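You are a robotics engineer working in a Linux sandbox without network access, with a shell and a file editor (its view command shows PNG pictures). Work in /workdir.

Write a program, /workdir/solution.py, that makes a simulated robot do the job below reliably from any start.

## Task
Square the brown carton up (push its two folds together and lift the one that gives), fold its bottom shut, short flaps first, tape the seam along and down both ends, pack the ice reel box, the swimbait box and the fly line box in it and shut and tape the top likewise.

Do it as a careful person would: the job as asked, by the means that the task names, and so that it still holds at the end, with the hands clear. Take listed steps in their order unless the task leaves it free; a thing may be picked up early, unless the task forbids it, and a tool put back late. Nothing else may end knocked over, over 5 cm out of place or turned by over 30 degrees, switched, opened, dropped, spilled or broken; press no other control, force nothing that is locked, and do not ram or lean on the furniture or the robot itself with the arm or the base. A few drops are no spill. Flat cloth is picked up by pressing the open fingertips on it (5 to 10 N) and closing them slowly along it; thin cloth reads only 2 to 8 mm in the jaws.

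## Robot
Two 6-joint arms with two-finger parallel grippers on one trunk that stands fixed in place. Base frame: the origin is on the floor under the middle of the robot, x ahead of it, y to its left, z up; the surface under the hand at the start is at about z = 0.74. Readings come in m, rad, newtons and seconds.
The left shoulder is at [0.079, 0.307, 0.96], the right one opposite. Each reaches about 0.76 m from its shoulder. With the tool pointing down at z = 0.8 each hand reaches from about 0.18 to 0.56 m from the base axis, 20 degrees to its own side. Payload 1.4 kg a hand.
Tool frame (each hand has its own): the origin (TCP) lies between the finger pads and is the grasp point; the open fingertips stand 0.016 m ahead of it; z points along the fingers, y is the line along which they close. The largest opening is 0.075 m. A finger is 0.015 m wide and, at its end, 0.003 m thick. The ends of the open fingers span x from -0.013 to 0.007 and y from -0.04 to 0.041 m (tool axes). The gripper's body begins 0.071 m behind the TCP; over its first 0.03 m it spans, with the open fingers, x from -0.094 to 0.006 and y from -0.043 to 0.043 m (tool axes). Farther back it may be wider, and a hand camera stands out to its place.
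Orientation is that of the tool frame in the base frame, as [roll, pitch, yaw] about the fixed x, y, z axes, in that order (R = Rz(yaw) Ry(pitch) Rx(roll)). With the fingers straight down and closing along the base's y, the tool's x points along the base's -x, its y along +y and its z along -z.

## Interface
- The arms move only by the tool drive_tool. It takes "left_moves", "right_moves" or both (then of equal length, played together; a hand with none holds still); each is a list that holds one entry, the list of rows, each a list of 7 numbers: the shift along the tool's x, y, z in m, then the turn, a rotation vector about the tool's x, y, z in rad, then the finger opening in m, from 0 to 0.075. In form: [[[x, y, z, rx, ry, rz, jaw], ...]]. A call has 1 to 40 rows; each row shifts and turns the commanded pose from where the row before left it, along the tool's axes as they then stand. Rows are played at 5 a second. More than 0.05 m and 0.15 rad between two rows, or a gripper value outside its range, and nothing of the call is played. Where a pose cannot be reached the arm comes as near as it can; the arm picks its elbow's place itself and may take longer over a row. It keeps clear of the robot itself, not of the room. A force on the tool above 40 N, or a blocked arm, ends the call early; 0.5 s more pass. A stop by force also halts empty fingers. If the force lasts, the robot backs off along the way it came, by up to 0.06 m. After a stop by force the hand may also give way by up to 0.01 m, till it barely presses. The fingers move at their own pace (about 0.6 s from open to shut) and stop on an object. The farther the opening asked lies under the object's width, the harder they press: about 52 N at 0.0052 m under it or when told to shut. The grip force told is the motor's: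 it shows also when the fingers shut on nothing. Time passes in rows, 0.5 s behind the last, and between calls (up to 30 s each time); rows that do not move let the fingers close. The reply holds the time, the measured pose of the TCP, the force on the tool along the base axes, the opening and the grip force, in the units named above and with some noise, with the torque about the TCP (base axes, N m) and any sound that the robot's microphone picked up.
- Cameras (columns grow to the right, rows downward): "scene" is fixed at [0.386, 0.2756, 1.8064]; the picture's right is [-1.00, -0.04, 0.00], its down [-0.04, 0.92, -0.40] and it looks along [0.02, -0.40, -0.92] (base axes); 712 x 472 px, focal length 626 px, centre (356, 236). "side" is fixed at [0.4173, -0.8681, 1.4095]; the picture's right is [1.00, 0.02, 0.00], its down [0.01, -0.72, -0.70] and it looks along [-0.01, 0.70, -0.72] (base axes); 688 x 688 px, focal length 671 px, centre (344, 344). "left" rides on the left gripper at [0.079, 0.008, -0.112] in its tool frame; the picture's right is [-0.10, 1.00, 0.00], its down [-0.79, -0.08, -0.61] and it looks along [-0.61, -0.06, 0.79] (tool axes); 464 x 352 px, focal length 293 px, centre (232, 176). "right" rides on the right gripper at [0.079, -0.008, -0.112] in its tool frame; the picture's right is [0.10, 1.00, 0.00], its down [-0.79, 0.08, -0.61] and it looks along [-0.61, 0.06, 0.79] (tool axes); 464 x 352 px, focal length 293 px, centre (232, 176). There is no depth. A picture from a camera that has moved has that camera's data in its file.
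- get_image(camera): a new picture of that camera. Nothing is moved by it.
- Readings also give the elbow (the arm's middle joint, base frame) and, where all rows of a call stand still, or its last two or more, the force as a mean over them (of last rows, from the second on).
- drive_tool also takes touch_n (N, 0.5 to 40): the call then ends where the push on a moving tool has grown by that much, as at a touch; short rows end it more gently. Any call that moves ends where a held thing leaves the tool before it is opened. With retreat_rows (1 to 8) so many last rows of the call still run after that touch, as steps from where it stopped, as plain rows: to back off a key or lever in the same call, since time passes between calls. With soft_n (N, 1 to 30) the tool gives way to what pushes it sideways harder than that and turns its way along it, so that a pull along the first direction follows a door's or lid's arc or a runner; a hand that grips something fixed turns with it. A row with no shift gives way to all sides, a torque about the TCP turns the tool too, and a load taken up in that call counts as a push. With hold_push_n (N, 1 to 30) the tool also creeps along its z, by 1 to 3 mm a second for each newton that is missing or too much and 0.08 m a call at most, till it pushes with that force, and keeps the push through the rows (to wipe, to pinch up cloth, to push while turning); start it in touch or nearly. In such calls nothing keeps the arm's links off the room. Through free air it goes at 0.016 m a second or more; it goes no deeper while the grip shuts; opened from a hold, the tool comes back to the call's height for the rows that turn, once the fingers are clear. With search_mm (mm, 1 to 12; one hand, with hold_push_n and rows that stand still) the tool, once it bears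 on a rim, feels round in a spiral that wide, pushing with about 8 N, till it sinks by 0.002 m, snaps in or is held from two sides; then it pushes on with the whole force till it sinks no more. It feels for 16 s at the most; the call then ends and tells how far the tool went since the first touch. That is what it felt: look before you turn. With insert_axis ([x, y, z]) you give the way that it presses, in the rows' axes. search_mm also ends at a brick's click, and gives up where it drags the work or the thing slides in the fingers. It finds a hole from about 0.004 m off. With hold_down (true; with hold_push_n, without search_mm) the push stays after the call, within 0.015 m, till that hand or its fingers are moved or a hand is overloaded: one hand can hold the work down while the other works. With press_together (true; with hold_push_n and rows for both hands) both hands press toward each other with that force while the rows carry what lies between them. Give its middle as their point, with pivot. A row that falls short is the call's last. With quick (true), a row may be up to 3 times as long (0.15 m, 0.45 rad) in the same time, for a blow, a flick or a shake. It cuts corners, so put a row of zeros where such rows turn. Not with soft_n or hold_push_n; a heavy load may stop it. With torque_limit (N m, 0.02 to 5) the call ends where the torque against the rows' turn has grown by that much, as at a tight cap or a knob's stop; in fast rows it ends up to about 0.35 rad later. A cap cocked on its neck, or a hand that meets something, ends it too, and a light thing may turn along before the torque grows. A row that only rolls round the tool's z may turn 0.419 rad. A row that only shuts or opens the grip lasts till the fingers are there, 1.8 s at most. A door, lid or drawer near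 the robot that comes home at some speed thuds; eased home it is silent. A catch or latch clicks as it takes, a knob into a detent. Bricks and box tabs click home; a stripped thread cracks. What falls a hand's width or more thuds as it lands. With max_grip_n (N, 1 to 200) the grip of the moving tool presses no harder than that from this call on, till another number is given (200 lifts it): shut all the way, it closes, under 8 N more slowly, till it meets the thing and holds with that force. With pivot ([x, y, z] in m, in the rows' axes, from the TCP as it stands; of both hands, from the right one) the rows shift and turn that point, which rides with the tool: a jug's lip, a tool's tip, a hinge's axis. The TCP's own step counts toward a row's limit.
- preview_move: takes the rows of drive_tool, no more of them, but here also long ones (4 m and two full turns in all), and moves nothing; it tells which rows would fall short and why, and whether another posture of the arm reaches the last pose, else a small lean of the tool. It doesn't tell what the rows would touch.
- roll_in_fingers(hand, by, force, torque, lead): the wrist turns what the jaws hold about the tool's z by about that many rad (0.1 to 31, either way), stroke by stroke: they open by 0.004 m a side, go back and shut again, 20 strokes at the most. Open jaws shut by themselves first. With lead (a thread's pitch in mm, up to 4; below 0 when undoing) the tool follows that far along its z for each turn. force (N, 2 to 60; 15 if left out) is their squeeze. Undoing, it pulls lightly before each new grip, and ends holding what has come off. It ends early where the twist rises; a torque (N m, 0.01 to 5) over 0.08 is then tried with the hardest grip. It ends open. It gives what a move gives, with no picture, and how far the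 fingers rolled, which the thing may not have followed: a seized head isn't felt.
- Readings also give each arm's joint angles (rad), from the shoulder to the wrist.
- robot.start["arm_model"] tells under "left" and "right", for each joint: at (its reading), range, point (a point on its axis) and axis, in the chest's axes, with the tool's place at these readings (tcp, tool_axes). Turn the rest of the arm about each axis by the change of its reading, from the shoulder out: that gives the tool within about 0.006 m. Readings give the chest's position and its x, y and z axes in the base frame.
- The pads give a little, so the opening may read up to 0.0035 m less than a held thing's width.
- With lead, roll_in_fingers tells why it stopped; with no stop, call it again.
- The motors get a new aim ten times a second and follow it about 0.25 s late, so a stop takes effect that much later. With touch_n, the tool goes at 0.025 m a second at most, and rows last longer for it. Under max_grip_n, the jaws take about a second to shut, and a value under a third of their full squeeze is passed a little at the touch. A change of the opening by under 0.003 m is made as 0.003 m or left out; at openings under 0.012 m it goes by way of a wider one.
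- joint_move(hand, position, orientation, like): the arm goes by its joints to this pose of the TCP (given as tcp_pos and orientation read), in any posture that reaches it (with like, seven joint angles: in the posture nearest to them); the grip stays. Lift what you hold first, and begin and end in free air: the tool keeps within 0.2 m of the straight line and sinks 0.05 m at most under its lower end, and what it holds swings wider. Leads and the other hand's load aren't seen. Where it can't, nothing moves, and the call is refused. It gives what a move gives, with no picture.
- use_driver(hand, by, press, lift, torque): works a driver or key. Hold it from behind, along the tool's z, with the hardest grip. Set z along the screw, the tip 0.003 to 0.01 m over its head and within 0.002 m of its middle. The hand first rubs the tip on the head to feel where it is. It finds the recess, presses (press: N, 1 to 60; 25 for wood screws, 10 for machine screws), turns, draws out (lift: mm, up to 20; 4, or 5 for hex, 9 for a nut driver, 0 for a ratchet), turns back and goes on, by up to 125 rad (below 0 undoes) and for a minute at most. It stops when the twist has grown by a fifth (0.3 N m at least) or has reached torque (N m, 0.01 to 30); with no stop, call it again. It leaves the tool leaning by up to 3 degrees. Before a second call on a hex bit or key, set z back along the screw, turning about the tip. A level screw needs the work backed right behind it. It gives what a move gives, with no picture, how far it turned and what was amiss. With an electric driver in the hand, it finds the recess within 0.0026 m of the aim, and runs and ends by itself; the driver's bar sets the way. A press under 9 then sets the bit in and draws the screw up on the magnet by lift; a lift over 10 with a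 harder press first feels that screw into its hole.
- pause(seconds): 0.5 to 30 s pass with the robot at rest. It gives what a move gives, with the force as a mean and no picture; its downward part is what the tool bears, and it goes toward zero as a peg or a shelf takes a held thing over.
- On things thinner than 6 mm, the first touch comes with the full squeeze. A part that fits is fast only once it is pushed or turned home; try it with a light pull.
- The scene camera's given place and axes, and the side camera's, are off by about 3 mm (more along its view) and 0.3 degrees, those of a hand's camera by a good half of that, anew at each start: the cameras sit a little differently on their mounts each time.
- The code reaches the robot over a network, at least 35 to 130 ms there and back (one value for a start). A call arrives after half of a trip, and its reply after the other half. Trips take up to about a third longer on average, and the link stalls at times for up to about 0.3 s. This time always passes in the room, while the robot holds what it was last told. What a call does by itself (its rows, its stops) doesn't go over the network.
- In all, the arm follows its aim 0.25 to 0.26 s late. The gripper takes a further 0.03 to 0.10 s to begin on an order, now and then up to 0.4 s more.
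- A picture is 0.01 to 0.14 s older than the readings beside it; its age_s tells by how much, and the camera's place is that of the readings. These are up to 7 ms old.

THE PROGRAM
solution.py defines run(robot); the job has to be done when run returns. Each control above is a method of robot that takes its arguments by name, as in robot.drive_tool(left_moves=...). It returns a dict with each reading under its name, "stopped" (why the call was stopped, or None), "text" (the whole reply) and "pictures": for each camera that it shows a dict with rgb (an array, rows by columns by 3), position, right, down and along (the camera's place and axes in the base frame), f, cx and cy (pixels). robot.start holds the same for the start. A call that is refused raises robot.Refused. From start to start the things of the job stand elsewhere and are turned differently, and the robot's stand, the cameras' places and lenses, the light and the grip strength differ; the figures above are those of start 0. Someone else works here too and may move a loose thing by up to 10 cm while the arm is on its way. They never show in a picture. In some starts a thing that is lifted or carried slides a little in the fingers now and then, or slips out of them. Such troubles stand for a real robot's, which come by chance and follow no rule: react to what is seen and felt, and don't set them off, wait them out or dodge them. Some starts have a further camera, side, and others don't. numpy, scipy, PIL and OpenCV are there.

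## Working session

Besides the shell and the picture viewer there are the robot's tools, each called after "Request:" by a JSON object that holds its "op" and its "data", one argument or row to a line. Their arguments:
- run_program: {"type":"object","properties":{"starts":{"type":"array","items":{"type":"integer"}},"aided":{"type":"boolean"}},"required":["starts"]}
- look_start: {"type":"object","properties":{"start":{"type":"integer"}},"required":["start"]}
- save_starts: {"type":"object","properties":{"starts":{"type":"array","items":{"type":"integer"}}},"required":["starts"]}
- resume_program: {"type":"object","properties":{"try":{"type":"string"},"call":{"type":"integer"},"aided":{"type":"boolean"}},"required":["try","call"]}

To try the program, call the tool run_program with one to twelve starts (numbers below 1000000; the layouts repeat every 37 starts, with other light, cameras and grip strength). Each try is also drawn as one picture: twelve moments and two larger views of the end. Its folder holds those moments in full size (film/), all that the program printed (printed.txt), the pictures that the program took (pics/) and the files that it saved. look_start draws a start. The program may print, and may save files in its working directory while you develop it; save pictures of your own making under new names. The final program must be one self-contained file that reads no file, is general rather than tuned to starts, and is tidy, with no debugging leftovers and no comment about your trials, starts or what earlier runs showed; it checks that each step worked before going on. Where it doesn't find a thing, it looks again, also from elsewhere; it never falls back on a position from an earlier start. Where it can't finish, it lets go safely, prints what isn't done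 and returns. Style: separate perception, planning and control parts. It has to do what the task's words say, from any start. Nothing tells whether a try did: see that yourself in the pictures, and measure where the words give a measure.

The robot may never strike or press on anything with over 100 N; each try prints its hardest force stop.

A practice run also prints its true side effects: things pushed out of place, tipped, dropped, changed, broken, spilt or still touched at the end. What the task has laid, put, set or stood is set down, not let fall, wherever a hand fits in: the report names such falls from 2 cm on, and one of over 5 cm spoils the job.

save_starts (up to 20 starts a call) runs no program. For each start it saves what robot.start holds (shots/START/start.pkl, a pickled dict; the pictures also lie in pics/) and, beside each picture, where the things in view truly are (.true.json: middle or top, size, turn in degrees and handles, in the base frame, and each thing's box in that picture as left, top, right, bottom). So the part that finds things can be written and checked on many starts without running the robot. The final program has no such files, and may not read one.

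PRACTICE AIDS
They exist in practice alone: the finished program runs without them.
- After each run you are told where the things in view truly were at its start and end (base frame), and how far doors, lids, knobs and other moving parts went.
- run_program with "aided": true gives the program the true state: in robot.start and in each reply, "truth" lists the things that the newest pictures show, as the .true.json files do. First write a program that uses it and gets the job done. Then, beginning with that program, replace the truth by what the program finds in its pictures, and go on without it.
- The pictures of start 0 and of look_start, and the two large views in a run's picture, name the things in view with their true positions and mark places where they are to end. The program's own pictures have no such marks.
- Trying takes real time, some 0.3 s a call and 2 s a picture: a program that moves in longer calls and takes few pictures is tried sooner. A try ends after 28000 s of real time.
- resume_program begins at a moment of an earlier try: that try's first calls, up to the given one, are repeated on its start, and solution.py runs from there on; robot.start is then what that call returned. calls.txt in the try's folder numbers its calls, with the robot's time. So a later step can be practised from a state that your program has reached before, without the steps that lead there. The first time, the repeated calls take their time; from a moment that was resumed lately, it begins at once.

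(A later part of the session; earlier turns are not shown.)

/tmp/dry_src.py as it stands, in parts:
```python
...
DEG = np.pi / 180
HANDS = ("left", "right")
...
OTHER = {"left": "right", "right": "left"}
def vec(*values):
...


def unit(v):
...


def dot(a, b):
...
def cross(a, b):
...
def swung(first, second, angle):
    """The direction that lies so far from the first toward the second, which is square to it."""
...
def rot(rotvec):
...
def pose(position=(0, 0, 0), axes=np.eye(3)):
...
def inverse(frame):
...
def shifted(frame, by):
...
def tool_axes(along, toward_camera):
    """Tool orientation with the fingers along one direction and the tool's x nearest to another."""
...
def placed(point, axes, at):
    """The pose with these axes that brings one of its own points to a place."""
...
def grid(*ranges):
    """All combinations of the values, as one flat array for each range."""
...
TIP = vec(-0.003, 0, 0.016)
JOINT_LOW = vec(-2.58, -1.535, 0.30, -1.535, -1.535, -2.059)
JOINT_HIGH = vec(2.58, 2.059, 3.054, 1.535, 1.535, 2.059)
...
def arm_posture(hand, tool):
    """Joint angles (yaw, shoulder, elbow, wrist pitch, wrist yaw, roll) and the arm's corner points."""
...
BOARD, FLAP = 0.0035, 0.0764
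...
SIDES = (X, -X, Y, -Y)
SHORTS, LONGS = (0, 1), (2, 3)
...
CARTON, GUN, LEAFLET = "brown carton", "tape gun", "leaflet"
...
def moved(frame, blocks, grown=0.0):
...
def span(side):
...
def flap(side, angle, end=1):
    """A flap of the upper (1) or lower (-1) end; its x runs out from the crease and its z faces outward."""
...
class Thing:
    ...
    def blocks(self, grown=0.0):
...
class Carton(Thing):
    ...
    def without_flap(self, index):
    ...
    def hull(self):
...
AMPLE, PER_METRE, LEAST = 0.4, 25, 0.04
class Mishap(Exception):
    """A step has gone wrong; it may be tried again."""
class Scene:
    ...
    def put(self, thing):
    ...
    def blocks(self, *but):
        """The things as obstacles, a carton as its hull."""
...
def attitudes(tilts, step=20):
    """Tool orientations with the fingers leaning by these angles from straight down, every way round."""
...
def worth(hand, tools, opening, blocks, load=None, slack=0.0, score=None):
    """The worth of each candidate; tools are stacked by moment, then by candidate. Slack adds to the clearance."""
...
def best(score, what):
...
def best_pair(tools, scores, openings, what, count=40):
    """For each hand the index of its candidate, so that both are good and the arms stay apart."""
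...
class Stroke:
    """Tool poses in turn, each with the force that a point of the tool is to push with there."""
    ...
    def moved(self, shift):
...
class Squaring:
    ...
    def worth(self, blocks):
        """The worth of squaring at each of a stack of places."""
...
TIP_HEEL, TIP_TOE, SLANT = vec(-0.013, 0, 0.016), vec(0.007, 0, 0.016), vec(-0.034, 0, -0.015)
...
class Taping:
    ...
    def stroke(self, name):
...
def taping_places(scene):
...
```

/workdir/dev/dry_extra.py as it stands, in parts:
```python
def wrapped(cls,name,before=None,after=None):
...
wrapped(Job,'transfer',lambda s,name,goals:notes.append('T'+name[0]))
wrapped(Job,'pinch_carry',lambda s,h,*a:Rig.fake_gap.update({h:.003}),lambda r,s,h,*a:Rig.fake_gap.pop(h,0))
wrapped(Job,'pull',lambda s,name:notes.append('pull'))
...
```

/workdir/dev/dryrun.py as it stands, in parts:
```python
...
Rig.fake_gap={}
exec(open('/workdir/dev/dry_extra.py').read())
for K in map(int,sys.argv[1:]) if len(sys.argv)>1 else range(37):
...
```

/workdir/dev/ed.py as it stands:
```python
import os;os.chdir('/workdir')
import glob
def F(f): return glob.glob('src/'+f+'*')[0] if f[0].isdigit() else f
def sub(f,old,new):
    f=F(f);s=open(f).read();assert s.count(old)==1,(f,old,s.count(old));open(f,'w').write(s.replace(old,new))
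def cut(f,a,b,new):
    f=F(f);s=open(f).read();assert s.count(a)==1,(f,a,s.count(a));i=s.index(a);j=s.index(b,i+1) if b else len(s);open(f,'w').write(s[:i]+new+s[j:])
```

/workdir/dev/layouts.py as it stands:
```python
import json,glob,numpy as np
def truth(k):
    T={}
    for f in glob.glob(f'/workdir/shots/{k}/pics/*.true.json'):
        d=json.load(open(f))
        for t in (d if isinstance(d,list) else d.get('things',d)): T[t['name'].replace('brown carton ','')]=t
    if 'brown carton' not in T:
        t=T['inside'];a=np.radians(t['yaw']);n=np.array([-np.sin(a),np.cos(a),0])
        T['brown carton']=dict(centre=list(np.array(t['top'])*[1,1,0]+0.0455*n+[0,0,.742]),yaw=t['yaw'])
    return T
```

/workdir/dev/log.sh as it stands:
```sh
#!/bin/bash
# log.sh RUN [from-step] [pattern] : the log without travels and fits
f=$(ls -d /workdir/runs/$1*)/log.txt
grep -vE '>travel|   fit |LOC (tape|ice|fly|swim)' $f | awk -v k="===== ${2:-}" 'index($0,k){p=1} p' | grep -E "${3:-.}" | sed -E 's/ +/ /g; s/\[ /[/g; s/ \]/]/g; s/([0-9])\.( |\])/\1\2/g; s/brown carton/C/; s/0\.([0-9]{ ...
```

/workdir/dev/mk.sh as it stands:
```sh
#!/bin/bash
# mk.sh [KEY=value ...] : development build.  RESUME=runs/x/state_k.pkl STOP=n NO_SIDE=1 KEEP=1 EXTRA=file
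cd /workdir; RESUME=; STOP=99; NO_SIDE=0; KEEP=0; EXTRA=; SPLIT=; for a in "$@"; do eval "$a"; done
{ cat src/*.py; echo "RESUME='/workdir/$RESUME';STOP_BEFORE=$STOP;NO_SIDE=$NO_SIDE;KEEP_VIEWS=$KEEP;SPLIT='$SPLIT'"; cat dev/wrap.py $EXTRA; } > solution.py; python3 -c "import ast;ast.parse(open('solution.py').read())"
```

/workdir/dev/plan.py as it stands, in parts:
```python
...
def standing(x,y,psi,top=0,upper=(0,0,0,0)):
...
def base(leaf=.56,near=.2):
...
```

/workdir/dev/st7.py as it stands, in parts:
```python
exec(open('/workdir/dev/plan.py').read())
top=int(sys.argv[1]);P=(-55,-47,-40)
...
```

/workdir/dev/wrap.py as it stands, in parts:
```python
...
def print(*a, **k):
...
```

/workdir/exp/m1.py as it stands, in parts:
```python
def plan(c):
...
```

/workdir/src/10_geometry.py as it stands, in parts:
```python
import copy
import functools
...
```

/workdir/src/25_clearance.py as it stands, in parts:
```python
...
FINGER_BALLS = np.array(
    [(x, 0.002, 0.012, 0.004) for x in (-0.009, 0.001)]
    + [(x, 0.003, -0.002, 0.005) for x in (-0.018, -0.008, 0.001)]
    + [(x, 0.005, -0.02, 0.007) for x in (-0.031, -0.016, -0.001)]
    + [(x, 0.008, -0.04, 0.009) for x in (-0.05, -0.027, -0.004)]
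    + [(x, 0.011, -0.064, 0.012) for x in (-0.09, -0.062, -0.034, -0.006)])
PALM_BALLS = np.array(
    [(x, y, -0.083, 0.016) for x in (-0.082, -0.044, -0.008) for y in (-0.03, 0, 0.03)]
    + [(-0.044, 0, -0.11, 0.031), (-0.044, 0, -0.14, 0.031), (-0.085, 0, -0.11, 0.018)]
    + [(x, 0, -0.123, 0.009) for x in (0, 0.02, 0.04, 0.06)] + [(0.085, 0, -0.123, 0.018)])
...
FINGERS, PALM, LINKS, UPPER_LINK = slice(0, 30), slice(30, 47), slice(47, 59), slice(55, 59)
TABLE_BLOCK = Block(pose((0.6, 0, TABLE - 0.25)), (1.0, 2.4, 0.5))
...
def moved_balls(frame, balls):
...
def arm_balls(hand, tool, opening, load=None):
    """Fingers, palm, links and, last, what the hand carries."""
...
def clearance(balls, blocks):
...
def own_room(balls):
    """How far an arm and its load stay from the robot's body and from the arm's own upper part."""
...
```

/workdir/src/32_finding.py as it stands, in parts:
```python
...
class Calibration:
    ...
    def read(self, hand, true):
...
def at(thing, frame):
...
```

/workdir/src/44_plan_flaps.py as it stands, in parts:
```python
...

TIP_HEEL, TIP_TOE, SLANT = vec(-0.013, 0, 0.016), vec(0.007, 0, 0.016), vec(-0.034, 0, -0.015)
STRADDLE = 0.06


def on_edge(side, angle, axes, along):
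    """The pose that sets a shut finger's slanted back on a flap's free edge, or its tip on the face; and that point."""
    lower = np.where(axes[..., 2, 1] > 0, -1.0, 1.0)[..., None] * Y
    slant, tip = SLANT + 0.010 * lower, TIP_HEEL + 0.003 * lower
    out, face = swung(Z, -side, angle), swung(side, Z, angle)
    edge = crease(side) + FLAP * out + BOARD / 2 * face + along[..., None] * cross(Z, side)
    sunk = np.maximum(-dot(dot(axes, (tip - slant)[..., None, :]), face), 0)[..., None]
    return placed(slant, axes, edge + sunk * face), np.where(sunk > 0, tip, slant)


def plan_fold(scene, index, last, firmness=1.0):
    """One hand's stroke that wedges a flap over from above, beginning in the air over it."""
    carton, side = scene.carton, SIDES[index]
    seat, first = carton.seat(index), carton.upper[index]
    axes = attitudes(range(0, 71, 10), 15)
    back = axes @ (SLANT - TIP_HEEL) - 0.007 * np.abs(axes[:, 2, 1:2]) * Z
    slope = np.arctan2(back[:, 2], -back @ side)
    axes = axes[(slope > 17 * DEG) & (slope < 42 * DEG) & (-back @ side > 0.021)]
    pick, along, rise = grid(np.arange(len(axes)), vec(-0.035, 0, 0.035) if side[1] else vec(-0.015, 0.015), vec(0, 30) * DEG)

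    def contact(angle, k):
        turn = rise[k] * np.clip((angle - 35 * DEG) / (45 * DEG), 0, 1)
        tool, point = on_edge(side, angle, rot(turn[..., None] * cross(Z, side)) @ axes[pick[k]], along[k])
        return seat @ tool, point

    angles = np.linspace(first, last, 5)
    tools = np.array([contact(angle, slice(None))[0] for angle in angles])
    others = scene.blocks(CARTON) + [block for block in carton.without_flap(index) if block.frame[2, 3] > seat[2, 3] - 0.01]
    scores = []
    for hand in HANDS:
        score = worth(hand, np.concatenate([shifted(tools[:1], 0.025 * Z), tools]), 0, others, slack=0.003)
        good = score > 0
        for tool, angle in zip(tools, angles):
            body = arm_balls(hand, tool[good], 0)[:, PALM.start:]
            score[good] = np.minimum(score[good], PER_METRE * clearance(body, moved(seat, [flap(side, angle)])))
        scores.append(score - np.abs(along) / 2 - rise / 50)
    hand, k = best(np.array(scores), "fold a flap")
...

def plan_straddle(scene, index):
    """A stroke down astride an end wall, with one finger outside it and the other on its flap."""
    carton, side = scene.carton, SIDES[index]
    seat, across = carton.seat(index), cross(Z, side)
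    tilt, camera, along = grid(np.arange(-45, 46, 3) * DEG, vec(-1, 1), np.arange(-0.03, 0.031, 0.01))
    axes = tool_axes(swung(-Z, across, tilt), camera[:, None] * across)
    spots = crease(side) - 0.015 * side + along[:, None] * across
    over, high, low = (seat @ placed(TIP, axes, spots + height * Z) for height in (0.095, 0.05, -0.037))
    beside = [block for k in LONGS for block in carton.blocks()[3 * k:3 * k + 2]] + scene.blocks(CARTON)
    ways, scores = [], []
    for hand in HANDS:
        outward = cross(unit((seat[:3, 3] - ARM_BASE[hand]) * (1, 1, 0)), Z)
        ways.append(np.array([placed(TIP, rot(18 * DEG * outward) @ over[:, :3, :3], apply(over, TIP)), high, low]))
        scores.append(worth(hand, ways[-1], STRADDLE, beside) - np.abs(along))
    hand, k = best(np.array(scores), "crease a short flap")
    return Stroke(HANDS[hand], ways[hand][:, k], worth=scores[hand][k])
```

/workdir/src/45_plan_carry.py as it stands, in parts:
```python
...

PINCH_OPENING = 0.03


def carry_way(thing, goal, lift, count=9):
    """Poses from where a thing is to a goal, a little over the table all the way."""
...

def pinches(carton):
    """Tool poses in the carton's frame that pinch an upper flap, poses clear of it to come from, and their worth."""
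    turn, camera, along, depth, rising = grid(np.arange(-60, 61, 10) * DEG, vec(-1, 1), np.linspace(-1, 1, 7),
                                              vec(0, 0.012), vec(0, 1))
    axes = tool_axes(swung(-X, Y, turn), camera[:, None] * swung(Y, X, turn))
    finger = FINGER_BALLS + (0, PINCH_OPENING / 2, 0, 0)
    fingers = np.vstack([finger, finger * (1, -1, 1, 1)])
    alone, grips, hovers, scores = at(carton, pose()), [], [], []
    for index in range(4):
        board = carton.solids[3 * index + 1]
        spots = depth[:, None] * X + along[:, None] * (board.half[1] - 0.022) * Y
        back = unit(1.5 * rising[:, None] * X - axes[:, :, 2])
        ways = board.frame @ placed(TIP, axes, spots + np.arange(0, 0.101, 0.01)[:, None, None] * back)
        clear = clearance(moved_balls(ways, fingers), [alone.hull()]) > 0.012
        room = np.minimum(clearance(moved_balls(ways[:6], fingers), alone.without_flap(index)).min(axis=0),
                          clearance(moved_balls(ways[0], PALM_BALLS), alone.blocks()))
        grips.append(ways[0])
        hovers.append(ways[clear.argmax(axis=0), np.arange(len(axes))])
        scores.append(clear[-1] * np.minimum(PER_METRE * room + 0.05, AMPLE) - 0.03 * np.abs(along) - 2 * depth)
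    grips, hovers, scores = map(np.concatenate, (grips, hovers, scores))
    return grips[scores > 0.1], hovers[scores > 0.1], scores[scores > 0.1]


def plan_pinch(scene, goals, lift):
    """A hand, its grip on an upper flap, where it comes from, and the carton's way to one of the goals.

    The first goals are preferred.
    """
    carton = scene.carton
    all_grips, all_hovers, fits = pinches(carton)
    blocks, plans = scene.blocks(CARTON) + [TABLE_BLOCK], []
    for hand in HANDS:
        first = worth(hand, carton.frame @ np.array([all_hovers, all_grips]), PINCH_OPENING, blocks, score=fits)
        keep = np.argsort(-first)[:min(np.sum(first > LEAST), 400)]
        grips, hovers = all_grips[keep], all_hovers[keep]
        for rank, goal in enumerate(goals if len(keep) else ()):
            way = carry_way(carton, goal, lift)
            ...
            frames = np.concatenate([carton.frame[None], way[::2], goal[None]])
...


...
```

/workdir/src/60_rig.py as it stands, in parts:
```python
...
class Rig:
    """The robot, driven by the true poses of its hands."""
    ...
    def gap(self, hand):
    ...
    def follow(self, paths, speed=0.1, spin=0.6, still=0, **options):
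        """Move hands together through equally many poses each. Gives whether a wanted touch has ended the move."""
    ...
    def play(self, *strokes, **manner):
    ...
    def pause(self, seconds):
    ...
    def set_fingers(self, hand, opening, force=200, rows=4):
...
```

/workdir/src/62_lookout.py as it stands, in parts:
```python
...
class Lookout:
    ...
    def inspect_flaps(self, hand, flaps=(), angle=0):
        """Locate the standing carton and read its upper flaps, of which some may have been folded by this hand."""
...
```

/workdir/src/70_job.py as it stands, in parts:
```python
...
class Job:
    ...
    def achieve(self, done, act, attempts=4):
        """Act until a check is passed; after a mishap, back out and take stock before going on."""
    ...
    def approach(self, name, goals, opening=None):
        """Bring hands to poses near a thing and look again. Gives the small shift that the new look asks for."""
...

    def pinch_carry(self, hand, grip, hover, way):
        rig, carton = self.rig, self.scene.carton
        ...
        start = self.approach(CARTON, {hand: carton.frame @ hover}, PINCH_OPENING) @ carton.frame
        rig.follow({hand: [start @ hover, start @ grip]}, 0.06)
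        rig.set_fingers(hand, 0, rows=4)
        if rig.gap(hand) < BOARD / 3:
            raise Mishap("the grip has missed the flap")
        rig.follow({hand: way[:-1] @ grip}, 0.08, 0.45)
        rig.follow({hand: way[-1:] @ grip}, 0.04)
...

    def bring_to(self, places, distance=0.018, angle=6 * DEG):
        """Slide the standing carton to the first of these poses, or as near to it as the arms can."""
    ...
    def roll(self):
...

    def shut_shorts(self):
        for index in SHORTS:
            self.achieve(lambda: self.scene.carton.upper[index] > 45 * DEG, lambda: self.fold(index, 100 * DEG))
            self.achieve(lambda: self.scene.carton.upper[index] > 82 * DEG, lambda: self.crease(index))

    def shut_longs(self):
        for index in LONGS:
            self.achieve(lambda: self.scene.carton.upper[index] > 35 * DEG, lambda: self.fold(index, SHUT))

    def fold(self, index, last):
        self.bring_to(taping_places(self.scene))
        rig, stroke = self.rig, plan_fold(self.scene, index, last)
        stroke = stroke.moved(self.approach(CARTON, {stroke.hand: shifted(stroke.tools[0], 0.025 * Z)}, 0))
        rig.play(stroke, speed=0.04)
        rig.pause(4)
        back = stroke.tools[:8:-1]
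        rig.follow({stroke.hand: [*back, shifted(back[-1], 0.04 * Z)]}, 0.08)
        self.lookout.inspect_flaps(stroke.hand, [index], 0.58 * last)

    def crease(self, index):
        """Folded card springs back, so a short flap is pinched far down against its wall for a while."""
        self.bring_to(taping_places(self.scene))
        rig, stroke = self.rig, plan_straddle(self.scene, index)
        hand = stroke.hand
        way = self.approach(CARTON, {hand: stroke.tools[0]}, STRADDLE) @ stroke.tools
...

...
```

Request:
{"op": "resume_program", "data": {
  "try": "045_start7",
  "call": 135,
  "aided": true
}}

```text
start 7: the program ran to its end; ended at 609 s after 253 calls; force stops 0; side effects: none; picture: runs/047_start7/film.png
truly, at the start (base frame, m): ice reel box middle [0.281, 0.12, 0.76], turned 81.0 degrees; brown carton inside top [0.281, -0.25, 0.818], turned -47.0 degrees; swimbait box middle [0.391, 0.06, 0.755], turned -91.0 degrees; fly line box middle [0.483, 0.015, 0.757], turned 31.0 degrees; brown carton back wall middle [0.416, -0.329, 0.751], turned to 178.0 degrees (shut 90.0, open 0.0); brown carton back bottom flap middle [0.351, -0.39, 0.751], turned to 0.0 degrees (shut 90.0, open 0.0); brown carton right wall middle [0.44, -0.355, 0.744], turned to 2.0 degrees (shut 90.0, open 0.0); brown carton right bottom flap middle [0.378, -0.413, 0.744], turned to -0.0 degrees (shut 90.0, open 0.0); brown carton back top flap middle [0.481, -0.268, 0.751], turned to 0.0 degrees (shut 90.0, open 0.0); brown carton front bottom flap middle [0.249, -0.28, 0.742], turned to 0.0 degrees (shut 90.0, open 0.0); brown carton left wall middle [0.29, -0.194, 0.748], turned to 2.0 degrees (shut 90.0, open 0.0); brown carton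 right top flap middle [0.502, -0.296, 0.744], turned to -0.0 degrees (shut 90.0, open 0.0); brown carton left bottom flap middle [0.228, -0.252, 0.748], turned to 0.0 degrees (shut 90.0, open 0.0); brown carton front top flap middle [0.378, -0.159, 0.742], turned to 0.0 degrees (shut 90.0, open 0.0); brown carton left top flap middle [0.352, -0.136, 0.748], turned to 0.0 degrees (shut 90.0, open 0.0); red tape gun middle [0.364, -0.596, 0.769], turned 10.0 degrees
truly, at the end (base frame, m): brown carton middle [0.515, -0.18, 0.866], turned 131.0 degrees; ice reel box middle [0.322, 0.246, 0.76], turned -158.0 degrees; brown carton inside top [0.457, -0.231, 0.911], turned 131.0 degrees; fly line box middle [0.546, 0.218, 0.757], turned 91.0 degrees; brown carton back bottom flap middle [0.396, -0.277, 0.955], turned to 0.7 degrees (shut 90.0, open 0.0); brown carton right bottom flap middle [0.397, -0.162, 0.943], turned to 38.1 degrees (shut 90.0, open 0.0); brown carton right wall middle [0.382, -0.144, 0.866], turned to 87.9 degrees (shut 90.0, open 0.0); brown carton front bottom flap middle [0.515, -0.18, 0.955], turned to -1.2 degrees (shut 90.0, open 0.0); brown carton left bottom flap middle [0.504, -0.284, 0.914], turned to 88.8 degrees (shut 90.0, open 0.0); brown carton back wall middle [0.395, -0.277, 0.866], turned to 92.1 degrees (shut 90.0, open 0.0); brown carton right top flap middle [0.382, -0.144, 0.782], turned to 0.0 degrees (shut 90.0, open 0.0); brown carton left wall middle [0.528, -0.313, 0.866], turned to 87.9 degrees (shut 90.0, open 0.0); brown carton front top flap middle [0.514, -0.181, 0.778], turned to 1.4 degrees (shut 90.0, open 0.0); brown carton back top flap middle [0.395, -0.277, 0.778], turned to -0.8 degrees (shut 90.0, open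 0.0); brown carton left top flap middle [0.528, -0.313, 0.782], turned to -0.0 degrees (shut 90.0, open 0.0); carton leaflet middle [0.7, -0.201, 0.873], turned -80.0 degrees
truly, parts that move: brown carton back wall turns from 90 (shut) to 0 (open) degrees: 178 at the start, 87.7 to 178 on the way, 92.1 at the end; brown carton back bottom flap turns from 90 (shut) to 0 (open) degrees: 0 at the start, -0.2 to 2.3 on the way, 0.7 at the end; brown carton right wall turns from 90 (shut) to 0 (open) degrees: 2 at the start, 2 to 92.3 on the way, 87.9 at the end; brown carton right bottom flap turns from 90 (shut) to 0 (open) degrees: -0 at the start, -1.2 to 66.6 on the way, 38.1 at the end; brown carton back top flap turns from 90 (shut) to 0 (open) degrees: 0 at the start, -3.2 to 1.8 on the way, -0.8 at the end; brown carton front bottom flap turns from 90 (shut) to 0 (open) degrees: 0 at the start, -2.8 to 0.3 on the way, -1.2 at the end; brown carton left wall turns from 90 (shut) to 0 (open) degrees: 2 at the start, 2 to 92.3 on the way, 87.9 at the end; brown carton right top flap turns from 90 (shut) to 0 (open) degrees: -0 at the start, -0 to -0 on the way, 0 at the end
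FAILED 5 folding the bottom's short flaps ^^^^^^
  File "solution.py", line 2137, in achieve
    raise Mishap("too many attempts have failed")
<run_path>.Mishap: too many attempts have failed
```

```bash
cd /workdir; dev/log.sh 047_start7 5 'crease|FLAPS|PRINT|!|fingers|pinch_carry:.*F\[[0-9 -]*[0-9]{2}' | head -30; dev/log.sh 047_start7 5 'fold:' | sed -n '15,24p'
```

```text
[142 260s] fingers right 2.6mm 55.7N
[145 264s] fingers right 29.6mm 0.1N
[182 310s] FLAPS (.428,-.189,.867,-45) err[2.4 -0.4 1] -1.4d lean-3.5 up[54 4 -1 -2] w88 b 64 -1 0 0 t 0 0 1 1 @.483,-.138,.866 y136 t90
[187 317s] crease:2327 | r[.471 -0.28 .896] e[-2 1 4] 0.6d F[0 0 3] g60 f1:lbf-4 w88 b 123 -1 0 0 t 0 0 1 1 @.483,-.138,.866 y136 t90
[188 321s] ! [stopped in row 2 (right hand): the held thing left the tool; the commanded pose is now the measured one]
[188 321s] fingers right 25.9mm 2.1N
[190 331s] fingers right 59.9mm 0.0N
[191 334s] crease:2331 | r[.469 -.281 1.022] e[0 1 0] 0.5d F[2 0 2] g60 w87 b 96 -1 0 0 t 0 0 1 1 @.482,-.138,.866 y138 t90
[200 341s] FLAPS (.429,-.189,.867,-42) err[2.4 2 1] +0.1d lean-4.3 up[67 4 1 -1] w87 b 96 -1 0 0 t 0 0 1 1 @.482,-.138,.866 y138 t90
[205 356s] crease:2327 | r[.483 -.274 .895] e[0 -1 3] 0.6d F[2 1 3] g60 f1:lbf-3 w87 b 126 -1 0 0 t 0 0 1 1 @.482,-.138,.866 y138 t90
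[206 360s] ! [stopped in row 2 (right hand): the held thing left the tool; the commanded pose is now the measured one]
[206 360s] fingers right 25.9mm 2.0N
[208 370s] fingers right 59.9mm 0.7N
[209 373s] crease:2331 | r[.477 -.276 1.02] e[-2 -1 -1] 0.6d F[1 0 0] g60 w87 b 102 -1 0 0 t 0 0 1 1 @.481,-.140,.866 y139 t90
[218 380s] FLAPS (.429,-.192,.867,-41) err[2.2 2.4 1] +0.2d lean-3.9 up[115 4 1 0] w87 b 102 -1 0 0 t 0 0 1 1 @.481,-.140,.866 y139 t90
[246 417s] FLAPS (.474,-.233,.867,-47) err[2.5 1 1] -0.4d lean-0.1 up[88 29 0 2] w89 b 89 29 0 0 t 0 0 1 -1 @.527,-.181,.866 y134 t90
[253 433s] fingers left 2.6mm 56.2N
[256 437s] fingers left 29.6mm 0.0N
[292 476s] FLAPS (.454,-.228,.867,-47) err[0.3 -2.7 1] +0.5d lean-2.8 up[88 37 -3 5] w88 b 89 37 0 0 t 0 0 1 -1 @.512,-.175,.866 y133 t90
[299 492s] fingers left 2.6mm 56.4N
[302 497s] fingers left 29.6mm 0.0N
[339 537s] FLAPS (.449,-.222,.867,-48) err[2.8 -1.9 1] -0.2d lean-3.1 up[86 40 -3 3] w88 b 89 38 -1 0 t 0 0 1 -1 @.506,-.172,.866 y132 t90
[347 556s] fingers left 2.6mm 55.6N
[350 561s] fingers left 29.6mm 0.0N
[388 608s] FLAPS (.456,-.229,.867,-48) err[0.4 -1.3 1] +0.7d lean-2.9 up[86 41 -4 5] w88 b 89 38 -1 1 t 0 0 1 -1 @.515,-.180,.866 y131 t90
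PRINT FAILED 5 folding the bottoms short flaps ^^^^^^
[223 390s] fold:2315 | r[.341 -.082 .989] e[5 14 20] 7.0d F[-1 0 15] g0 f5:rbf-2 w87 b 102 1 0 0 t 0 0 2 0 @.482,-.139,.866 y139 t90
[224 392s] fold:2315 | r[.356 -.094 .986] e[5 12 17] 6.2d F[0 1 13] g0 f5:rbf-2 w87 b 102 15 0 0 t 0 0 3 -1 @.483,-.138,.866 y139 t90
[225 393s] fold:2315 | r[.366 -.104 .982] e[5 8 13] 4.4d F[0 0 8] g0 f5:rbf-2 w87 b 97 27 0 0 t 0 0 3 -1 @.483,-.138,.866 y139 t90
[226 394s] fold:2315 | r[.375 -.113 .972] e[6 6 10] 3.2d F[0 -1 6] g0 f5:rbf-2 w87 b 97 39 0 0 t 0 0 2 0 @.482,-.139,.866 y139 t90
[227 395s] fold:2315 | r[0.38 -.121 .955] e[6 4 7] 2.7d F[2 0 4] g0 f5:rbf-4 w87 b 97 52 0 0 t 0 0 1 1 @.481,-.140,.866 y139 t90
[228 396s] fold:2315 | r[.375 -.127 0.94] e[0 5 5] 2.4d F[1 1 4] g0 f0:rbf-6 w87 b 97 53 0 0 t 0 0 1 1 @.489,-.152,.866 y138 t90
[229 397s] fold:2315 | r[.376 -.131 .929] e[1 7 5] 2.5d F[-2 1 5] g0 f1:rw+1 f0:rbf-6 w87 b 96 49 0 0 t 0 0 1 1 @.502,-.168,.866 y137 t90
[230 398s] fold:2315 | r[.381 -.132 .923] e[3 11 11] 4.2d F[-3 0 11] g0 f0:rw-2 f2:rbf-6 w87 b 89 50 0 0 t 0 0 2 -1 @.510,-.172,.866 y135 t90
[231 399s] fold:2315 | r[.392 -.125 0.92] e[11 22 21] 7.9d F[-5 1 17] g0 P6:bbf+2 f0:rw-2 f2:rbf-7 w89 b 89 53 0 0 t 0 0 12 -3 @.519,-.162,.865 y135 t90
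[233 405s] fold:2318 | r[.396 -0.13 .925] e[0 3 1] 1.4d F[0 0 0] g0 f0:rw-1 f0:rbf-5 w90 b 89 50 0 0 t 0 0 1 -1 @.524,-.175,.866 y133 t90
```

```bash
cd /workdir
cat > /tmp/e.py <<'E'
exec(open('/workdir/dev/ed.py').read())
s=open(F('45')).read()
a=s[s.index('def pinches('):s.index('def plan_pinch(')]
s=s.replace(a,'').replace('PINCH_OPENING = 0.03\n\n\n','')
open(F('45'),'w').write(s)
cut('44','TIP_HEEL, TIP_TOE, SLANT =','def plan_straddle','''TIP_HEEL, TIP_TOE, SLANT = vec(-0.013, 0, 0.016), vec(0.007, 0, 0.016), vec(-0.034, 0, -0.015)
PINCH_OPENING, STRADDLE = 0.03, 0.06
SHORT_BEND, LONG_BEND = 108 * DEG, 82 * DEG


def both_fingers(opening):
    finger = FINGER_BALLS + (0, opening / 2, 0, 0)
    return np.vstack([finger, finger * (1, -1, 1, 1)])


def pinches(carton, flaps=range(4)):
    """Tool poses in the carton's frame that pinch an upper flap, poses clear of it to come from, and their worth."""
    turn, camera, along, depth, rising = grid(np.arange(-70, 71, 10) * DEG, vec(-1, 1), np.linspace(-1, 1, 7),
                                              vec(0, 0.012), vec(0, 1))
    axes = tool_axes(swung(-X, Y, turn), camera[:, None] * swung(Y, X, turn))
    fingers = both_fingers(PINCH_OPENING)
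    alone, grips, hovers, scores = at(carton, pose()), [], [], []
    for index in flaps:
        board = carton.solids[3 * index + 1]
        spots = depth[:, None] * X + along[:, None] * (board.half[1] - 0.022) * Y
        back = unit(1.5 * rising[:, None] * X - axes[:, :, 2])
        ways = board.frame @ placed(TIP, axes, spots + np.arange(0, 0.101, 0.01)[:, None, None] * back)
        clear = clearance(moved_balls(ways, fingers), [alone.hull()]) > 0.012
        room = np.minimum(clearance(moved_balls(ways[:6], fingers), alone.without_flap(index)).min(axis=0),
                          clearance(moved_balls(ways[0], PALM_BALLS), alone.blocks()))
        grips.append(ways[0])
        hovers.append(ways[clear.argmax(axis=0), np.arange(len(axes))])
        scores.append(clear[-1] * np.minimum(PER_METRE * room + 0.05, AMPLE) - 0.03 * np.abs(along) - 2 * depth)
    grips, hovers, scores = map(np.concatenate, (grips, hovers, scores))
    return grips[scores > 0.1], hovers[scores > 0.1], scores[scores > 0.1]


def on_flap(side, angle, axes, along, hooked):
    """The pose that sets the shut fingertips on a flap's face or, hooked, their slanted back on its free edge."""
    out, face = swung(Z, -side, angle), swung(side, Z, angle)
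    nearer = -np.sign(axes[..., 1] @ (face + Z))[..., None] * Y
    point = np.where(hooked[..., None], SLANT + 0.010 * nearer, TIP)
    spot = crease(side) + np.where(hooked, FLAP, FLAP - 0.024)[..., None] * out + along[..., None] * cross(Z, side)
    sunk = np.max([dot(point - corner - 0.003 * nearer, face @ axes) for corner in (TIP_HEEL, TIP_TOE)], axis=0)
    return placed(point, axes, spot + (BOARD / 2 + np.maximum(sunk, 0))[..., None] * face)


def plan_short_fold(scene, index):
    """One hand's stroke that folds a short flap, and the other's, which pinches a long flap meanwhile."""
    carton, side = scene.carton, SIDES[index]
    seat, axes = carton.seat(index), attitudes(range(10, 81, 10), 20)
    back = axes @ (SLANT - TIP_HEEL)
    hooks, pushes = (back[:, 2] > 0.012) & (-back @ side > 0.015), -axes[:, :, 2] @ side > 0.3
    pick, along, rise = grid(np.flatnonzero(hooks | pushes), vec(-0.02, 0, 0.02), vec(0, 30) * DEG)

    def way(angles, k=slice(None)):
        """The poses for these angles, with a pose in free air before and after them."""
        turns = [rot(rise[k][..., None] * np.clip(angle / DEG - 40, 0, 50) / 50 * cross(side, Z)) for angle in angles]
        tools = [on_flap(side, angle, turn @ axes[pick[k]], along[k], ~pushes[pick[k]]) for angle, turn in zip(angles, turns)]
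        away = np.where(pushes[pick[k], None], 0.03 * side + 0.05 * np.sin(angles[0]) * Z, 0.035 * Z)
        return seat @ np.array([shifted(tools[0], away), *tools])

    angles = np.linspace(carton.upper[index], SHORT_BEND, 5)
    folding = way(angles)
    others = scene.blocks(CARTON) + [block for block in carton.without_flap(index) if block.frame[2, 3] > seat[2, 3] - 0.01]
    grips, hovers, fits = pinches(carton, [k for k in LONGS if carton.upper[k] < 20 * DEG])
    holding, plans = carton.frame @ np.array([hovers, grips]), []
    for hand in HANDS:
        score = worth(hand, folding, 0, others, slack=0.002)
        for tool, angle in zip(folding[1:], angles):
            good = score > 0
            body = arm_balls(hand, tool[good], 0)[:, PALM.start:]
            score[good] = np.minimum(score[good], PER_METRE * clearance(body, moved(seat, [flap(side, angle)])))
        hold = worth(OTHER[hand], holding, PINCH_OPENING, scene.blocks(CARTON), score=fits)
        links = arm_balls(OTHER[hand], holding, 0)[..., LINKS, :]
        hold = np.minimum(hold, PER_METRE * clearance(links, [carton.hull()]).min(axis=0) - 0.1)
        try:
            picks, joint = best_pair({hand: folding, OTHER[hand]: holding[[0] + [1] * len(angles)]},
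                                     {hand: score - np.abs(along) / 2 - rise / 50, OTHER[hand]: hold},
                                     dict.fromkeys(HANDS, 0.01), "fold a short flap", count=70)
            plans.append((joint, hand, picks))
        except Mishap:
            plans.append((0, hand, None))
    score, hand, picks = plans[best(vec(*[plan[0] for plan in plans]), "fold a short flap")]
    angles = np.append(angles[0], np.linspace(angles[0], SHORT_BEND, 13))
    push = 4.5 * np.clip(np.arange(len(angles) + 1) - 1, 0, 1)[:, None] * seat[:3, :3].dot(
        -swung(side, Z, np.append(0, angles)).T).T
    return (Stroke(hand, way(angles, picks[hand]), push, worth=score),
            Stroke(OTHER[hand], holding[np.minimum(np.arange(len(push)), 1), picks[OTHER[hand]]], -push * (1, 1, 0)))


def plan_long_fold(scene, index):
    """A stroke that takes a long flap by its end, from beyond that end, and turns it about its crease."""
    carton, side = scene.carton, SIDES[index]
    seat, half = carton.seat(index), flap(side, 0).half
    end, turn, camera, radius = grid(vec(-1, 1), np.arange(45, 121, 7.5) * DEG, vec(-1, 1), vec(0.048, 0.058))
    along = swung(-X, -end[:, None] * Y, turn)
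    grips = placed(TIP, tool_axes(along, camera[:, None] * cross(along, Z)),
                   (radius - half[0])[:, None] * X + (half[1] - 0.022) * end[:, None] * Y)
    hovers = shifted(grips, 0.045 * end[:, None] * Y)

    def way(angles, k=slice(None)):
        boards = [seat @ flap(side, angle).frame for angle in angles]
        return np.array([boards[0] @ hovers[k], *[board @ grips[k] for board in boards], boards[-1] @ hovers[k]])

    first, rest = carton.upper[index], 0.6 * LONG_BEND
    tools, scores = way([first, (first + LONG_BEND) / 2, LONG_BEND, rest]), []
    for hand in HANDS:
        score = worth(hand, tools, 0.01, scene.blocks(CARTON) + [TABLE_BLOCK])
        balls = arm_balls(hand, tools, 0.003)
        body = clearance(balls[..., PALM.start:, :], [carton.hull()]).min(axis=0)
        fingers = clearance(balls[..., FINGERS, :], carton.without_flap(index)).min(axis=0)
        scores.append(np.min([score, PER_METRE * body, AMPLE + PER_METRE * fingers], axis=0))
    hand, k = best(np.array(scores), "fold a long flap")
    angles = np.append(np.linspace(first, LONG_BEND, 9), np.linspace(LONG_BEND, rest, 4))
    return Stroke(HANDS[hand], way(angles, k), worth=scores[hand][k])


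''')
E
python3 /tmp/e.py; cat > dev/st8.py <<'E'
exec(open('/workdir/dev/plan.py').read())
for x,y,psi in [(.425,-.19,-45),(.40,-.16,-45),(.425,-.19,-55),(.39,-.12,-60),(.38,-.05,-90),(.33,.05,-60),(.36,-.08,-75)]:
  for top in (0,1):
    o=f'{x} {y} {psi} top{top}'
    for i,up in enumerate([(0,0,0,0),(89,0,0,0),(89,89,0,0),(89,89,48,0)]):
        s=base(.6);s.put(standing(x,y,psi,top,up));t=time.time()
        try:
            r=plan_short_fold(s,i)[0] if i<2 else plan_long_fold(s,i);c=inverse(s.carton.frame)@r.tools[1]
            o+=f' | {r.hand[0]} {r.worth:.2f} z{c[:3,2].round(1)}'
        except Mishap: o+=' | ---'
    print(o,f'{time.time()-t:.1f}')
E
python3 dev/st8.py
```

```text
0.425 -0.19 -45 top0 | r 0.15 z[ 0.1  0.3 -0.9] | l 0.28 z[ 0.9 -0.3 -0.3] | l 0.27 z[ 0.9  0.  -0.4] | l 0.22 z[ 0.9  0.  -0.4] 0.0
0.425 -0.19 -45 top1 | r 0.21 z[-0.3  0.6 -0.8] | l 0.30 z[ 0.8 -0.  -0.6] | --- | l 0.11 z[ 0.9 -0.  -0.5] 0.0
0.4 -0.16 -45 top0 | r 0.15 z[-0.1  0.3 -0.9] | l 0.27 z[ 0.9 -0.  -0.5] | l 0.24 z[ 0.9  0.  -0.4] | l 0.17 z[ 0.9 -0.  -0.5] 0.0
0.4 -0.16 -45 top1 | r 0.21 z[-0.3  0.6 -0.8] | l 0.32 z[ 0.7 -0.3 -0.6] | --- | l 0.08 z[ 0.8  0.  -0.6] 0.0
0.425 -0.19 -55 top0 | r 0.21 z[-0.3  0.6 -0.8] | l 0.24 z[ 0.9 -0.  -0.5] | l 0.24 z[ 0.9 -0.  -0.4] | l 0.25 z[ 0.9 -0.  -0.4] 0.0
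0.425 -0.19 -55 top1 | r 0.21 z[-0.3  0.6 -0.8] | l 0.32 z[ 0.9 -0.  -0.5] | --- | l 0.17 z[ 0.9 -0.  -0.5] 0.0
0.39 -0.12 -60 top0 | r 0.24 z[-0.1  0.6 -0.8] | l 0.10 z[ 0.5 -0.  -0.9] | l 0.14 z[ 0.9  0.  -0.5] | l 0.20 z[ 0.9  0.  -0.4] 0.0
0.39 -0.12 -60 top1 | r 0.34 z[-0.6  0.5 -0.6] | l 0.29 z[ 0.6  0.2 -0.8] | --- | l 0.09 z[ 0.9  0.  -0.5] 0.0
0.38 -0.05 -90 top0 | r 0.39 z[-0.6  0.5 -0.6] | l 0.38 z[ 0.8  0.3 -0.5] | r 0.20 z[-0.9  0.  -0.4] | l 0.08 z[ 1.  0. -0.] 0.0
0.38 -0.05 -90 top1 | r 0.40 z[-0.7  0.3 -0.6] | l 0.40 z[ 0.7  0.3 -0.6] | r 0.04 z[-1.  -0.  -0.3] | l 0.06 z[ 1.   0.  -0.1] 0.0
0.33 0.05 -60 top0 | r 0.41 z[-0.6  0.5 -0.6] | l 0.24 z[ 0.4  0.3 -0.9] | --- | --- 0.0
0.33 0.05 -60 top1 | r 0.41 z[-0.4  0.3 -0.9] | l 0.31 z[ 0.5 -0.4 -0.8] | --- | --- 0.0
0.36 -0.08 -75 top0 | r 0.41 z[-0.6  0.5 -0.6] | l 0.24 z[ 0.6  0.2 -0.8] | --- | l 0.21 z[ 0.9 -0.  -0.4] 0.0
0.36 -0.08 -75 top1 | r 0.41 z[-0.4  0.3 -0.9] | l 0.31 z[ 0.8 -0.3 -0.5] | --- | l 0.14 z[ 0.9 -0.  -0.4] 0.0
```

```bash
cd /workdir; cat > /tmp/t.py <<'E'
exec(open('/workdir/dev/plan.py').read())
import inspect
src=open('/workdir/src/44_plan_flaps.py').read();a=src[src.index('def plan_long_fold'):src.index('def plan_straddle')]
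a=a.replace("        scores.append(np.min(","""        if hand=='left':
            J=arm_posture(hand,tools)[0];M=np.minimum(J-JOINT_LOW,JOINT_HIGH-J).min(0)
            for k in np.argsort(-M.min(1))[:5]:print(index,end[k],round(turn[k]/DEG),camera[k],radius[k],M[k].round(2),'own',own_room(balls[:,k]).round(3),'tab',clearance(balls[:,k],[TABLE_BLOCK]).min().round(3),body[k].round(3),fingers[k].round(3))
        scores.append(np.min(""")
exec(a)
for i,up in ((2,(89,89,0,0)),(3,(89,89,48,0))):
    s=base(.6);s.put(standing(.425,-.19,-45,1,up))
    try:plan_long_fold(s,i)
    except Mishap:pass
E
python3 /tmp/t.py
```

```text
2 -1.0 52 -1.0 0.048 [1.33 1.04 0.92 0.46 0.43 0.77] own [ 0.045  0.045  0.045 -0.019  0.045  0.045] tab 0.073 -0.006 -0.005
2 -1.0 52 -1.0 0.058 [1.31 1.04 0.94 0.49 0.41 0.78] own [ 0.045  0.045  0.045 -0.021  0.045  0.045] tab 0.074 0.003 -0.006
2 -1.0 60 -1.0 0.058 [1.32 1.06 0.79 0.32 0.55 0.71] own [ 0.045  0.045  0.045 -0.028  0.045  0.045] tab 0.073 0.007 0.001
2 -1.0 60 -1.0 0.048 [1.35 1.06 0.78 0.3  0.57 0.71] own [ 0.045  0.045  0.045 -0.026  0.045  0.045] tab 0.071 0.002 -0.006
2 -1.0 45 -1.0 0.048 [1.32 1.02 1.08 0.69 0.3  0.88] own [ 0.045  0.045  0.045 -0.008  0.045  0.045] tab 0.074 -0.004 -0.007
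3 1.0 45 1.0 0.058 [1.38 1.09 0.91 0.34 0.65 0.71] own [0.045 0.045 0.045 0.045 0.045 0.045] tab 0.076 -0.004 -0.007
3 1.0 45 1.0 0.048 [1.38 1.09 0.9  0.33 0.67 0.7 ] own [0.044 0.045 0.045 0.045 0.045 0.042] tab 0.074 -0.004 -0.012
3 1.0 52 1.0 0.058 [1.36 1.11 0.79 0.22 0.8  0.68] own [0.033 0.044 0.045 0.045 0.045 0.031] tab 0.074 0.003 -0.008
3 1.0 52 1.0 0.048 [1.36 1.1  0.78 0.21 0.83 0.67] own [0.023 0.036 0.045 0.045 0.045 0.024] tab 0.073 -0.006 -0.006
3 1.0 60 1.0 0.058 [1.34 1.12 0.69 0.11 0.97 0.65] own [0.011 0.027 0.043 0.045 0.045 0.014] tab 0.073 0.007 -0.006
```

```bash
cd /workdir; cat > /tmp/e.py <<'E'
exec(open('/workdir/dev/ed.py').read())
cut('44','def plan_short_fold','def plan_straddle','''class Fold:
    """A hand pinches a flap. Either it turns that flap, or it steadies the carton while the other pushes one over.

    Both strokes run from the flap's present angle to its deepest; each hand comes from, and leaves by, a free pose.
    """

    def __init__(self, worth, pinch, push, comes, leaves):
        self.worth, self.pinch, self.push, self.comes, self.leaves = worth, pinch, push, comes, leaves


def plan_pushed_fold(scene, index, hand):
    carton, side, holder = scene.carton, SIDES[index], OTHER[hand]
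    seat, axes = carton.seat(index), attitudes(range(10, 81, 10), 20)
    back = axes @ (SLANT - TIP_HEEL)
    hooks, pushes = (back[:, 2] > 0.012) & (-back @ side > 0.015), -axes[:, :, 2] @ side > 0.3
    pick, along, rise = grid(np.flatnonzero(hooks | pushes), vec(-0.14, 0, 0.14) * span(side), vec(0, 30) * DEG)

    def way(angles, k=slice(None)):
        turns = [rot(rise[k][..., None] * np.clip(angle / DEG - 40, 0, 50) / 50 * cross(side, Z)) for angle in angles]
        return seat @ np.array([on_flap(side, angle, turn @ axes[pick[k]], along[k], ~pushes[pick[k]])
                                for angle, turn in zip(angles, turns)])

    def clear_of(angle, k=slice(None)):
        outward = 0.03 * seat[:3, :3] @ side + 0.06 * np.sin(angle) * Z
        return shifted(way([angle], k)[0], np.where(pushes[pick[k], None], outward, 0.04 * Z))

    first, last = carton.upper[index], BENDS[index]
    angles = np.linspace(first, last, 5)
    folding = np.concatenate([[clear_of(first), clear_of(SPRINGS_TO * last)], way(angles)])
    others = [block for block in carton.without_flap(index) if block.frame[2, 3] > seat[2, 3] - 0.01]
    score = worth(hand, folding, 0, scene.blocks(CARTON) + others, slack=0.002)
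    for tool, angle in zip(folding[2:], angles):
        body = arm_balls(hand, tool[score > 0], 0)[:, PALM.start:]
        score[score > 0] = np.minimum(score[score > 0], PER_METRE * clearance(body, moved(seat, [flap(side, angle)])))
    grips, hovers, fits = pinches(carton, [k for k in LONGS if k != index and carton.upper[k] < 20 * DEG])
    holding = carton.frame @ np.array([hovers] * 2 + [grips] * len(angles))
    hold = worth(holder, holding[1:3], PINCH_OPENING, scene.blocks(CARTON), score=fits)
    links = arm_balls(holder, holding[1:3], 0)[..., LINKS, :]
    hold = np.minimum(hold, PER_METRE * clearance(links, [carton.hull()]).min(axis=0) - 0.1)
    picks, score = best_pair({hand: folding, holder: holding}, {hand: score - np.abs(along) / 2 - rise / 50, holder: hold},
                             dict.fromkeys(HANDS, 0.01), "fold a flap", count=70)
    angles = np.append(first, np.linspace(first, last, 13))
    forces = -4.5 * (np.arange(len(angles)) > 0)[:, None] * swung(seat[:3, :3] @ side, Z, angles)
    hover, grip = holding[1:3, picks[holder]]
    return Fold(score, Stroke(holder, [grip] * len(angles), -forces * (1, 1, 0)), Stroke(hand, way(angles, picks[hand]), forces),
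                {holder: hover, hand: folding[0, picks[hand]]}, {holder: hover, hand: folding[1, picks[hand]]})


def plan_turned_fold(scene, index, hand):
    carton, side = scene.carton, SIDES[index]
    seat, half = carton.seat(index), flap(side, 0).half
    end, turn, camera, radius = grid(vec(-1, 1), np.arange(45, 121, 7.5) * DEG, vec(-1, 1), vec(0.048, 0.058))
    along = swung(-X, -end[:, None] * Y, turn)
    grips = placed(TIP, tool_axes(along, camera[:, None] * cross(along, Z)),
                   (radius - half[0])[:, None] * X + (half[1] - 0.022) * end[:, None] * Y)
    hovers = shifted(grips, 0.045 * end[:, None] * Y)
    first, last = carton.upper[index], BENDS[index]
    boards = np.array([seat @ flap(side, angle).frame for angle in np.linspace(first, last, 13)])
    tools = np.concatenate([[boards[0] @ hovers, seat @ flap(side, SPRINGS_TO * last).frame @ hovers],
                            boards[::4, None] @ grips])
    balls = arm_balls(hand, tools, 0.003)
    body = clearance(balls[..., PALM.start:, :], [carton.hull()]).min(axis=0)
    fingers = clearance(balls[..., FINGERS, :], carton.without_flap(index)).min(axis=0)
    score = worth(hand, tools, 0.01, scene.blocks(CARTON) + [TABLE_BLOCK],
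                  score=PER_METRE * np.minimum(body + 0.003, fingers + 0.016))
    k = best(score, "fold a flap")
    return Fold(score[k], Stroke(hand, boards @ grips[k]), None, {hand: tools[0, k]}, {hand: tools[1, k]})


def plan_fold(scene, index):
    manners = [plan_turned_fold] * (index in LONGS)
    if any(scene.carton.upper[k] < 20 * DEG for k in LONGS if k != index):
        manners.append(plan_pushed_fold)
    folds = []
    for manner, hand in itertools.product(manners, HANDS):
        with contextlib.suppress(Mishap):
            folds.append(manner(scene, index, hand))
    return folds[best(vec(0, *[fold.worth + 0.06 * (fold.push is None) for fold in folds]), "fold a flap") - 1]


''')
sub('44','SHORT_BEND, LONG_BEND = 108 * DEG, 82 * DEG','BENDS, SPRINGS_TO = vec(108, 108, 82, 82) * DEG, 0.58')
sub('10','import copy','import contextlib\nimport copy')
cut('70','    def shut_shorts','    def crease(','''    def shut_shorts(self):
        for index in SHORTS:
            self.achieve(lambda: self.scene.carton.upper[index] > 48 * DEG, lambda: self.fold(index))
            self.achieve(lambda: self.scene.carton.upper[index] > 82 * DEG, lambda: self.crease(index))

    def shut_longs(self):
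        for index in LONGS:
            self.achieve(lambda: self.scene.carton.upper[index] > 35 * DEG, lambda: self.fold(index))

    def fold(self, index):
        self.bring_to(taping_places(self.scene))
        rig, fold = self.rig, plan_fold(self.scene, index)
        holder, strokes = fold.pinch.hand, [stroke for stroke in (fold.pinch, fold.push) if stroke]
        shift = self.approach(CARTON, fold.comes, {holder: PINCH_OPENING, OTHER[holder]: 0})
        self.pinch(holder, shift @ fold.comes[holder], shift @ fold.pinch.tools[0])
        rig.play(*[stroke.moved(shift) for stroke in strokes], speed=0.04, spin=0.4)
        rig.pause(4)
        back = int(SPRINGS_TO * len(fold.pinch.tools))
        rig.follow({stroke.hand: shift @ stroke.tools[:back - 1:-1] for stroke in strokes}, 0.06)
        rig.set_fingers(holder, PINCH_OPENING, rows=3)
        rig.follow({hand: [shift @ tool] for hand, tool in fold.leaves.items()}, 0.08)
        self.lookout.inspect_flaps(holder, [index], SPRINGS_TO * BENDS[index])

''')
sub('70','''        rig.follow({hand: [start @ hover, start @ grip]}, 0.06)
        rig.set_fingers(hand, 0, rows=4)
        if rig.gap(hand) < BOARD / 3:
            raise Mishap("the grip has missed the flap")
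''','''        self.pinch(hand, start @ hover, start @ grip)
''')
sub('70','''    def pinch_carry(self''','''    def pinch(self, hand, hover, grip):
        self.rig.follow({hand: [hover, grip]}, 0.06)
        self.rig.set_fingers(hand, 0, rows=4)
        if self.rig.gap(hand) < BOARD / 3:
            raise Mishap("the grip has missed the flap")

    def pinch_carry(self''')
sub('dev/dry_extra.py',"wrapped(Job,'pinch_carry',lambda s,h,*a:Rig.fake_gap.update({h:.003}),lambda r,s,h,*a:Rig.fake_gap.pop(h,0))","wrapped(Job,'pinch',lambda s,h,*a:Rig.fake_gap.update({h:.003}),lambda r,s,h,*a:Rig.fake_gap.pop(h,0))\nwrapped(None,'plan_fold',None,lambda r,*a:notes.append(f\"f{r.push.hand[0] if r.push else r.pinch.hand[0].upper()}{r.worth:.2f}\"))")
sub('dev/st8.py',"r=plan_short_fold(s,i)[0] if i<2 else plan_long_fold(s,i);c=inverse(s.carton.frame)@r.tools[1]","r=plan_fold(s,i);k=r.push or r.pinch;c=inverse(s.carton.frame)@k.tools[1]")
sub('dev/st8.py',"{r.hand[0]}","{k.hand[0] if r.push else k.hand[0].upper()}")
sub('dev/st8.py',",(.39,-.12,-60),(.38,-.05,-90),(.33,.05,-60),(.36,-.08,-75)",",(.44,-.19,-50),(.41,-.20,-40),(.44,-.17,-40)")
sub('dev/st8.py',"t=time.time()\n","t=time.time() if i==0 else t\n")
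E
python3 /tmp/e.py; python3 dev/st8.py
```

```text
0.425 -0.19 -45 top0 | r 0.15 z[ 0.1  0.3 -0.9] | l 0.29 z[ 0.9 -0.  -0.5] | L 0.27 z[ 0.9  0.  -0.4] | L 0.22 z[ 0.9 -0.  -0.4] 5.3
0.425 -0.19 -45 top1 | r 0.15 z[-0.1  0.3 -0.9] | l 0.30 z[ 0.9 -0.  -0.5] | l 0.39 z[ 0.7 -0.6 -0.5] | L 0.11 z[ 0.9 -0.1 -0.5] 6.0
0.4 -0.16 -45 top0 | r 0.15 z[-0.1  0.3 -0.9] | l 0.26 z[ 0.9 -0.  -0.5] | L 0.24 z[ 0.9  0.  -0.4] | L 0.15 z[ 0.9 -0.  -0.4] 5.6
0.4 -0.16 -45 top1 | r 0.23 z[-0.3  0.6 -0.8] | l 0.32 z[ 0.7 -0.3 -0.6] | l 0.39 z[ 0.7 -0.6 -0.5] | --- 6.0
0.425 -0.19 -55 top0 | r 0.21 z[-0.3  0.6 -0.8] | l 0.24 z[ 0.9 -0.  -0.5] | L 0.24 z[ 0.9  0.  -0.4] | L 0.25 z[ 0.9 -0.  -0.4] 5.0
0.425 -0.19 -55 top1 | r 0.23 z[-0.3  0.6 -0.8] | l 0.32 z[ 0.9 -0.  -0.5] | l 0.37 z[ 0.9 -0.3 -0.3] | L 0.13 z[ 0.9 -0.1 -0.5] 5.7
0.44 -0.19 -50 top0 | r 0.15 z[ 0.1  0.3 -0.9] | l 0.26 z[ 0.9  0.3 -0.2] | L 0.26 z[ 0.9  0.  -0.4] | L 0.24 z[ 0.9 -0.  -0.4] 5.0
0.44 -0.19 -50 top1 | r 0.23 z[-0.3  0.6 -0.8] | l 0.33 z[ 0.9 -0.  -0.5] | l 0.38 z[ 0.9 -0.3 -0.3] | L 0.13 z[ 0.9 -0.1 -0.5] 5.7
0.41 -0.2 -40 top0 | r 0.12 z[ 0.1  0.3 -0.9] | l 0.31 z[ 0.6 -0.2 -0.8] | L 0.31 z[ 0.9  0.  -0.4] | L 0.21 z[ 0.9 -0.  -0.4] 5.2
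0.41 -0.2 -40 top1 | r 0.11 z[ 0.   0.2 -1. ] | l 0.35 z[ 0.7 -0.3 -0.6] | l 0.40 z[ 0.7 -0.6 -0.5] | --- 5.9
0.44 -0.17 -40 top0 | r 0.12 z[ 0.1  0.3 -0.9] | l 0.29 z[ 0.9  0.  -0.5] | L 0.28 z[ 0.9  0.  -0.4] | L 0.21 z[ 0.9 -0.  -0.4] 5.4
0.44 -0.17 -40 top1 | r 0.15 z[-0.1  0.3 -0.9] | l 0.34 z[ 0.9  0.  -0.5] | l 0.40 z[ 0.7 -0.6 -0.5] | L 0.07 z[ 0.9 -0.1 -0.5] 6.1
```

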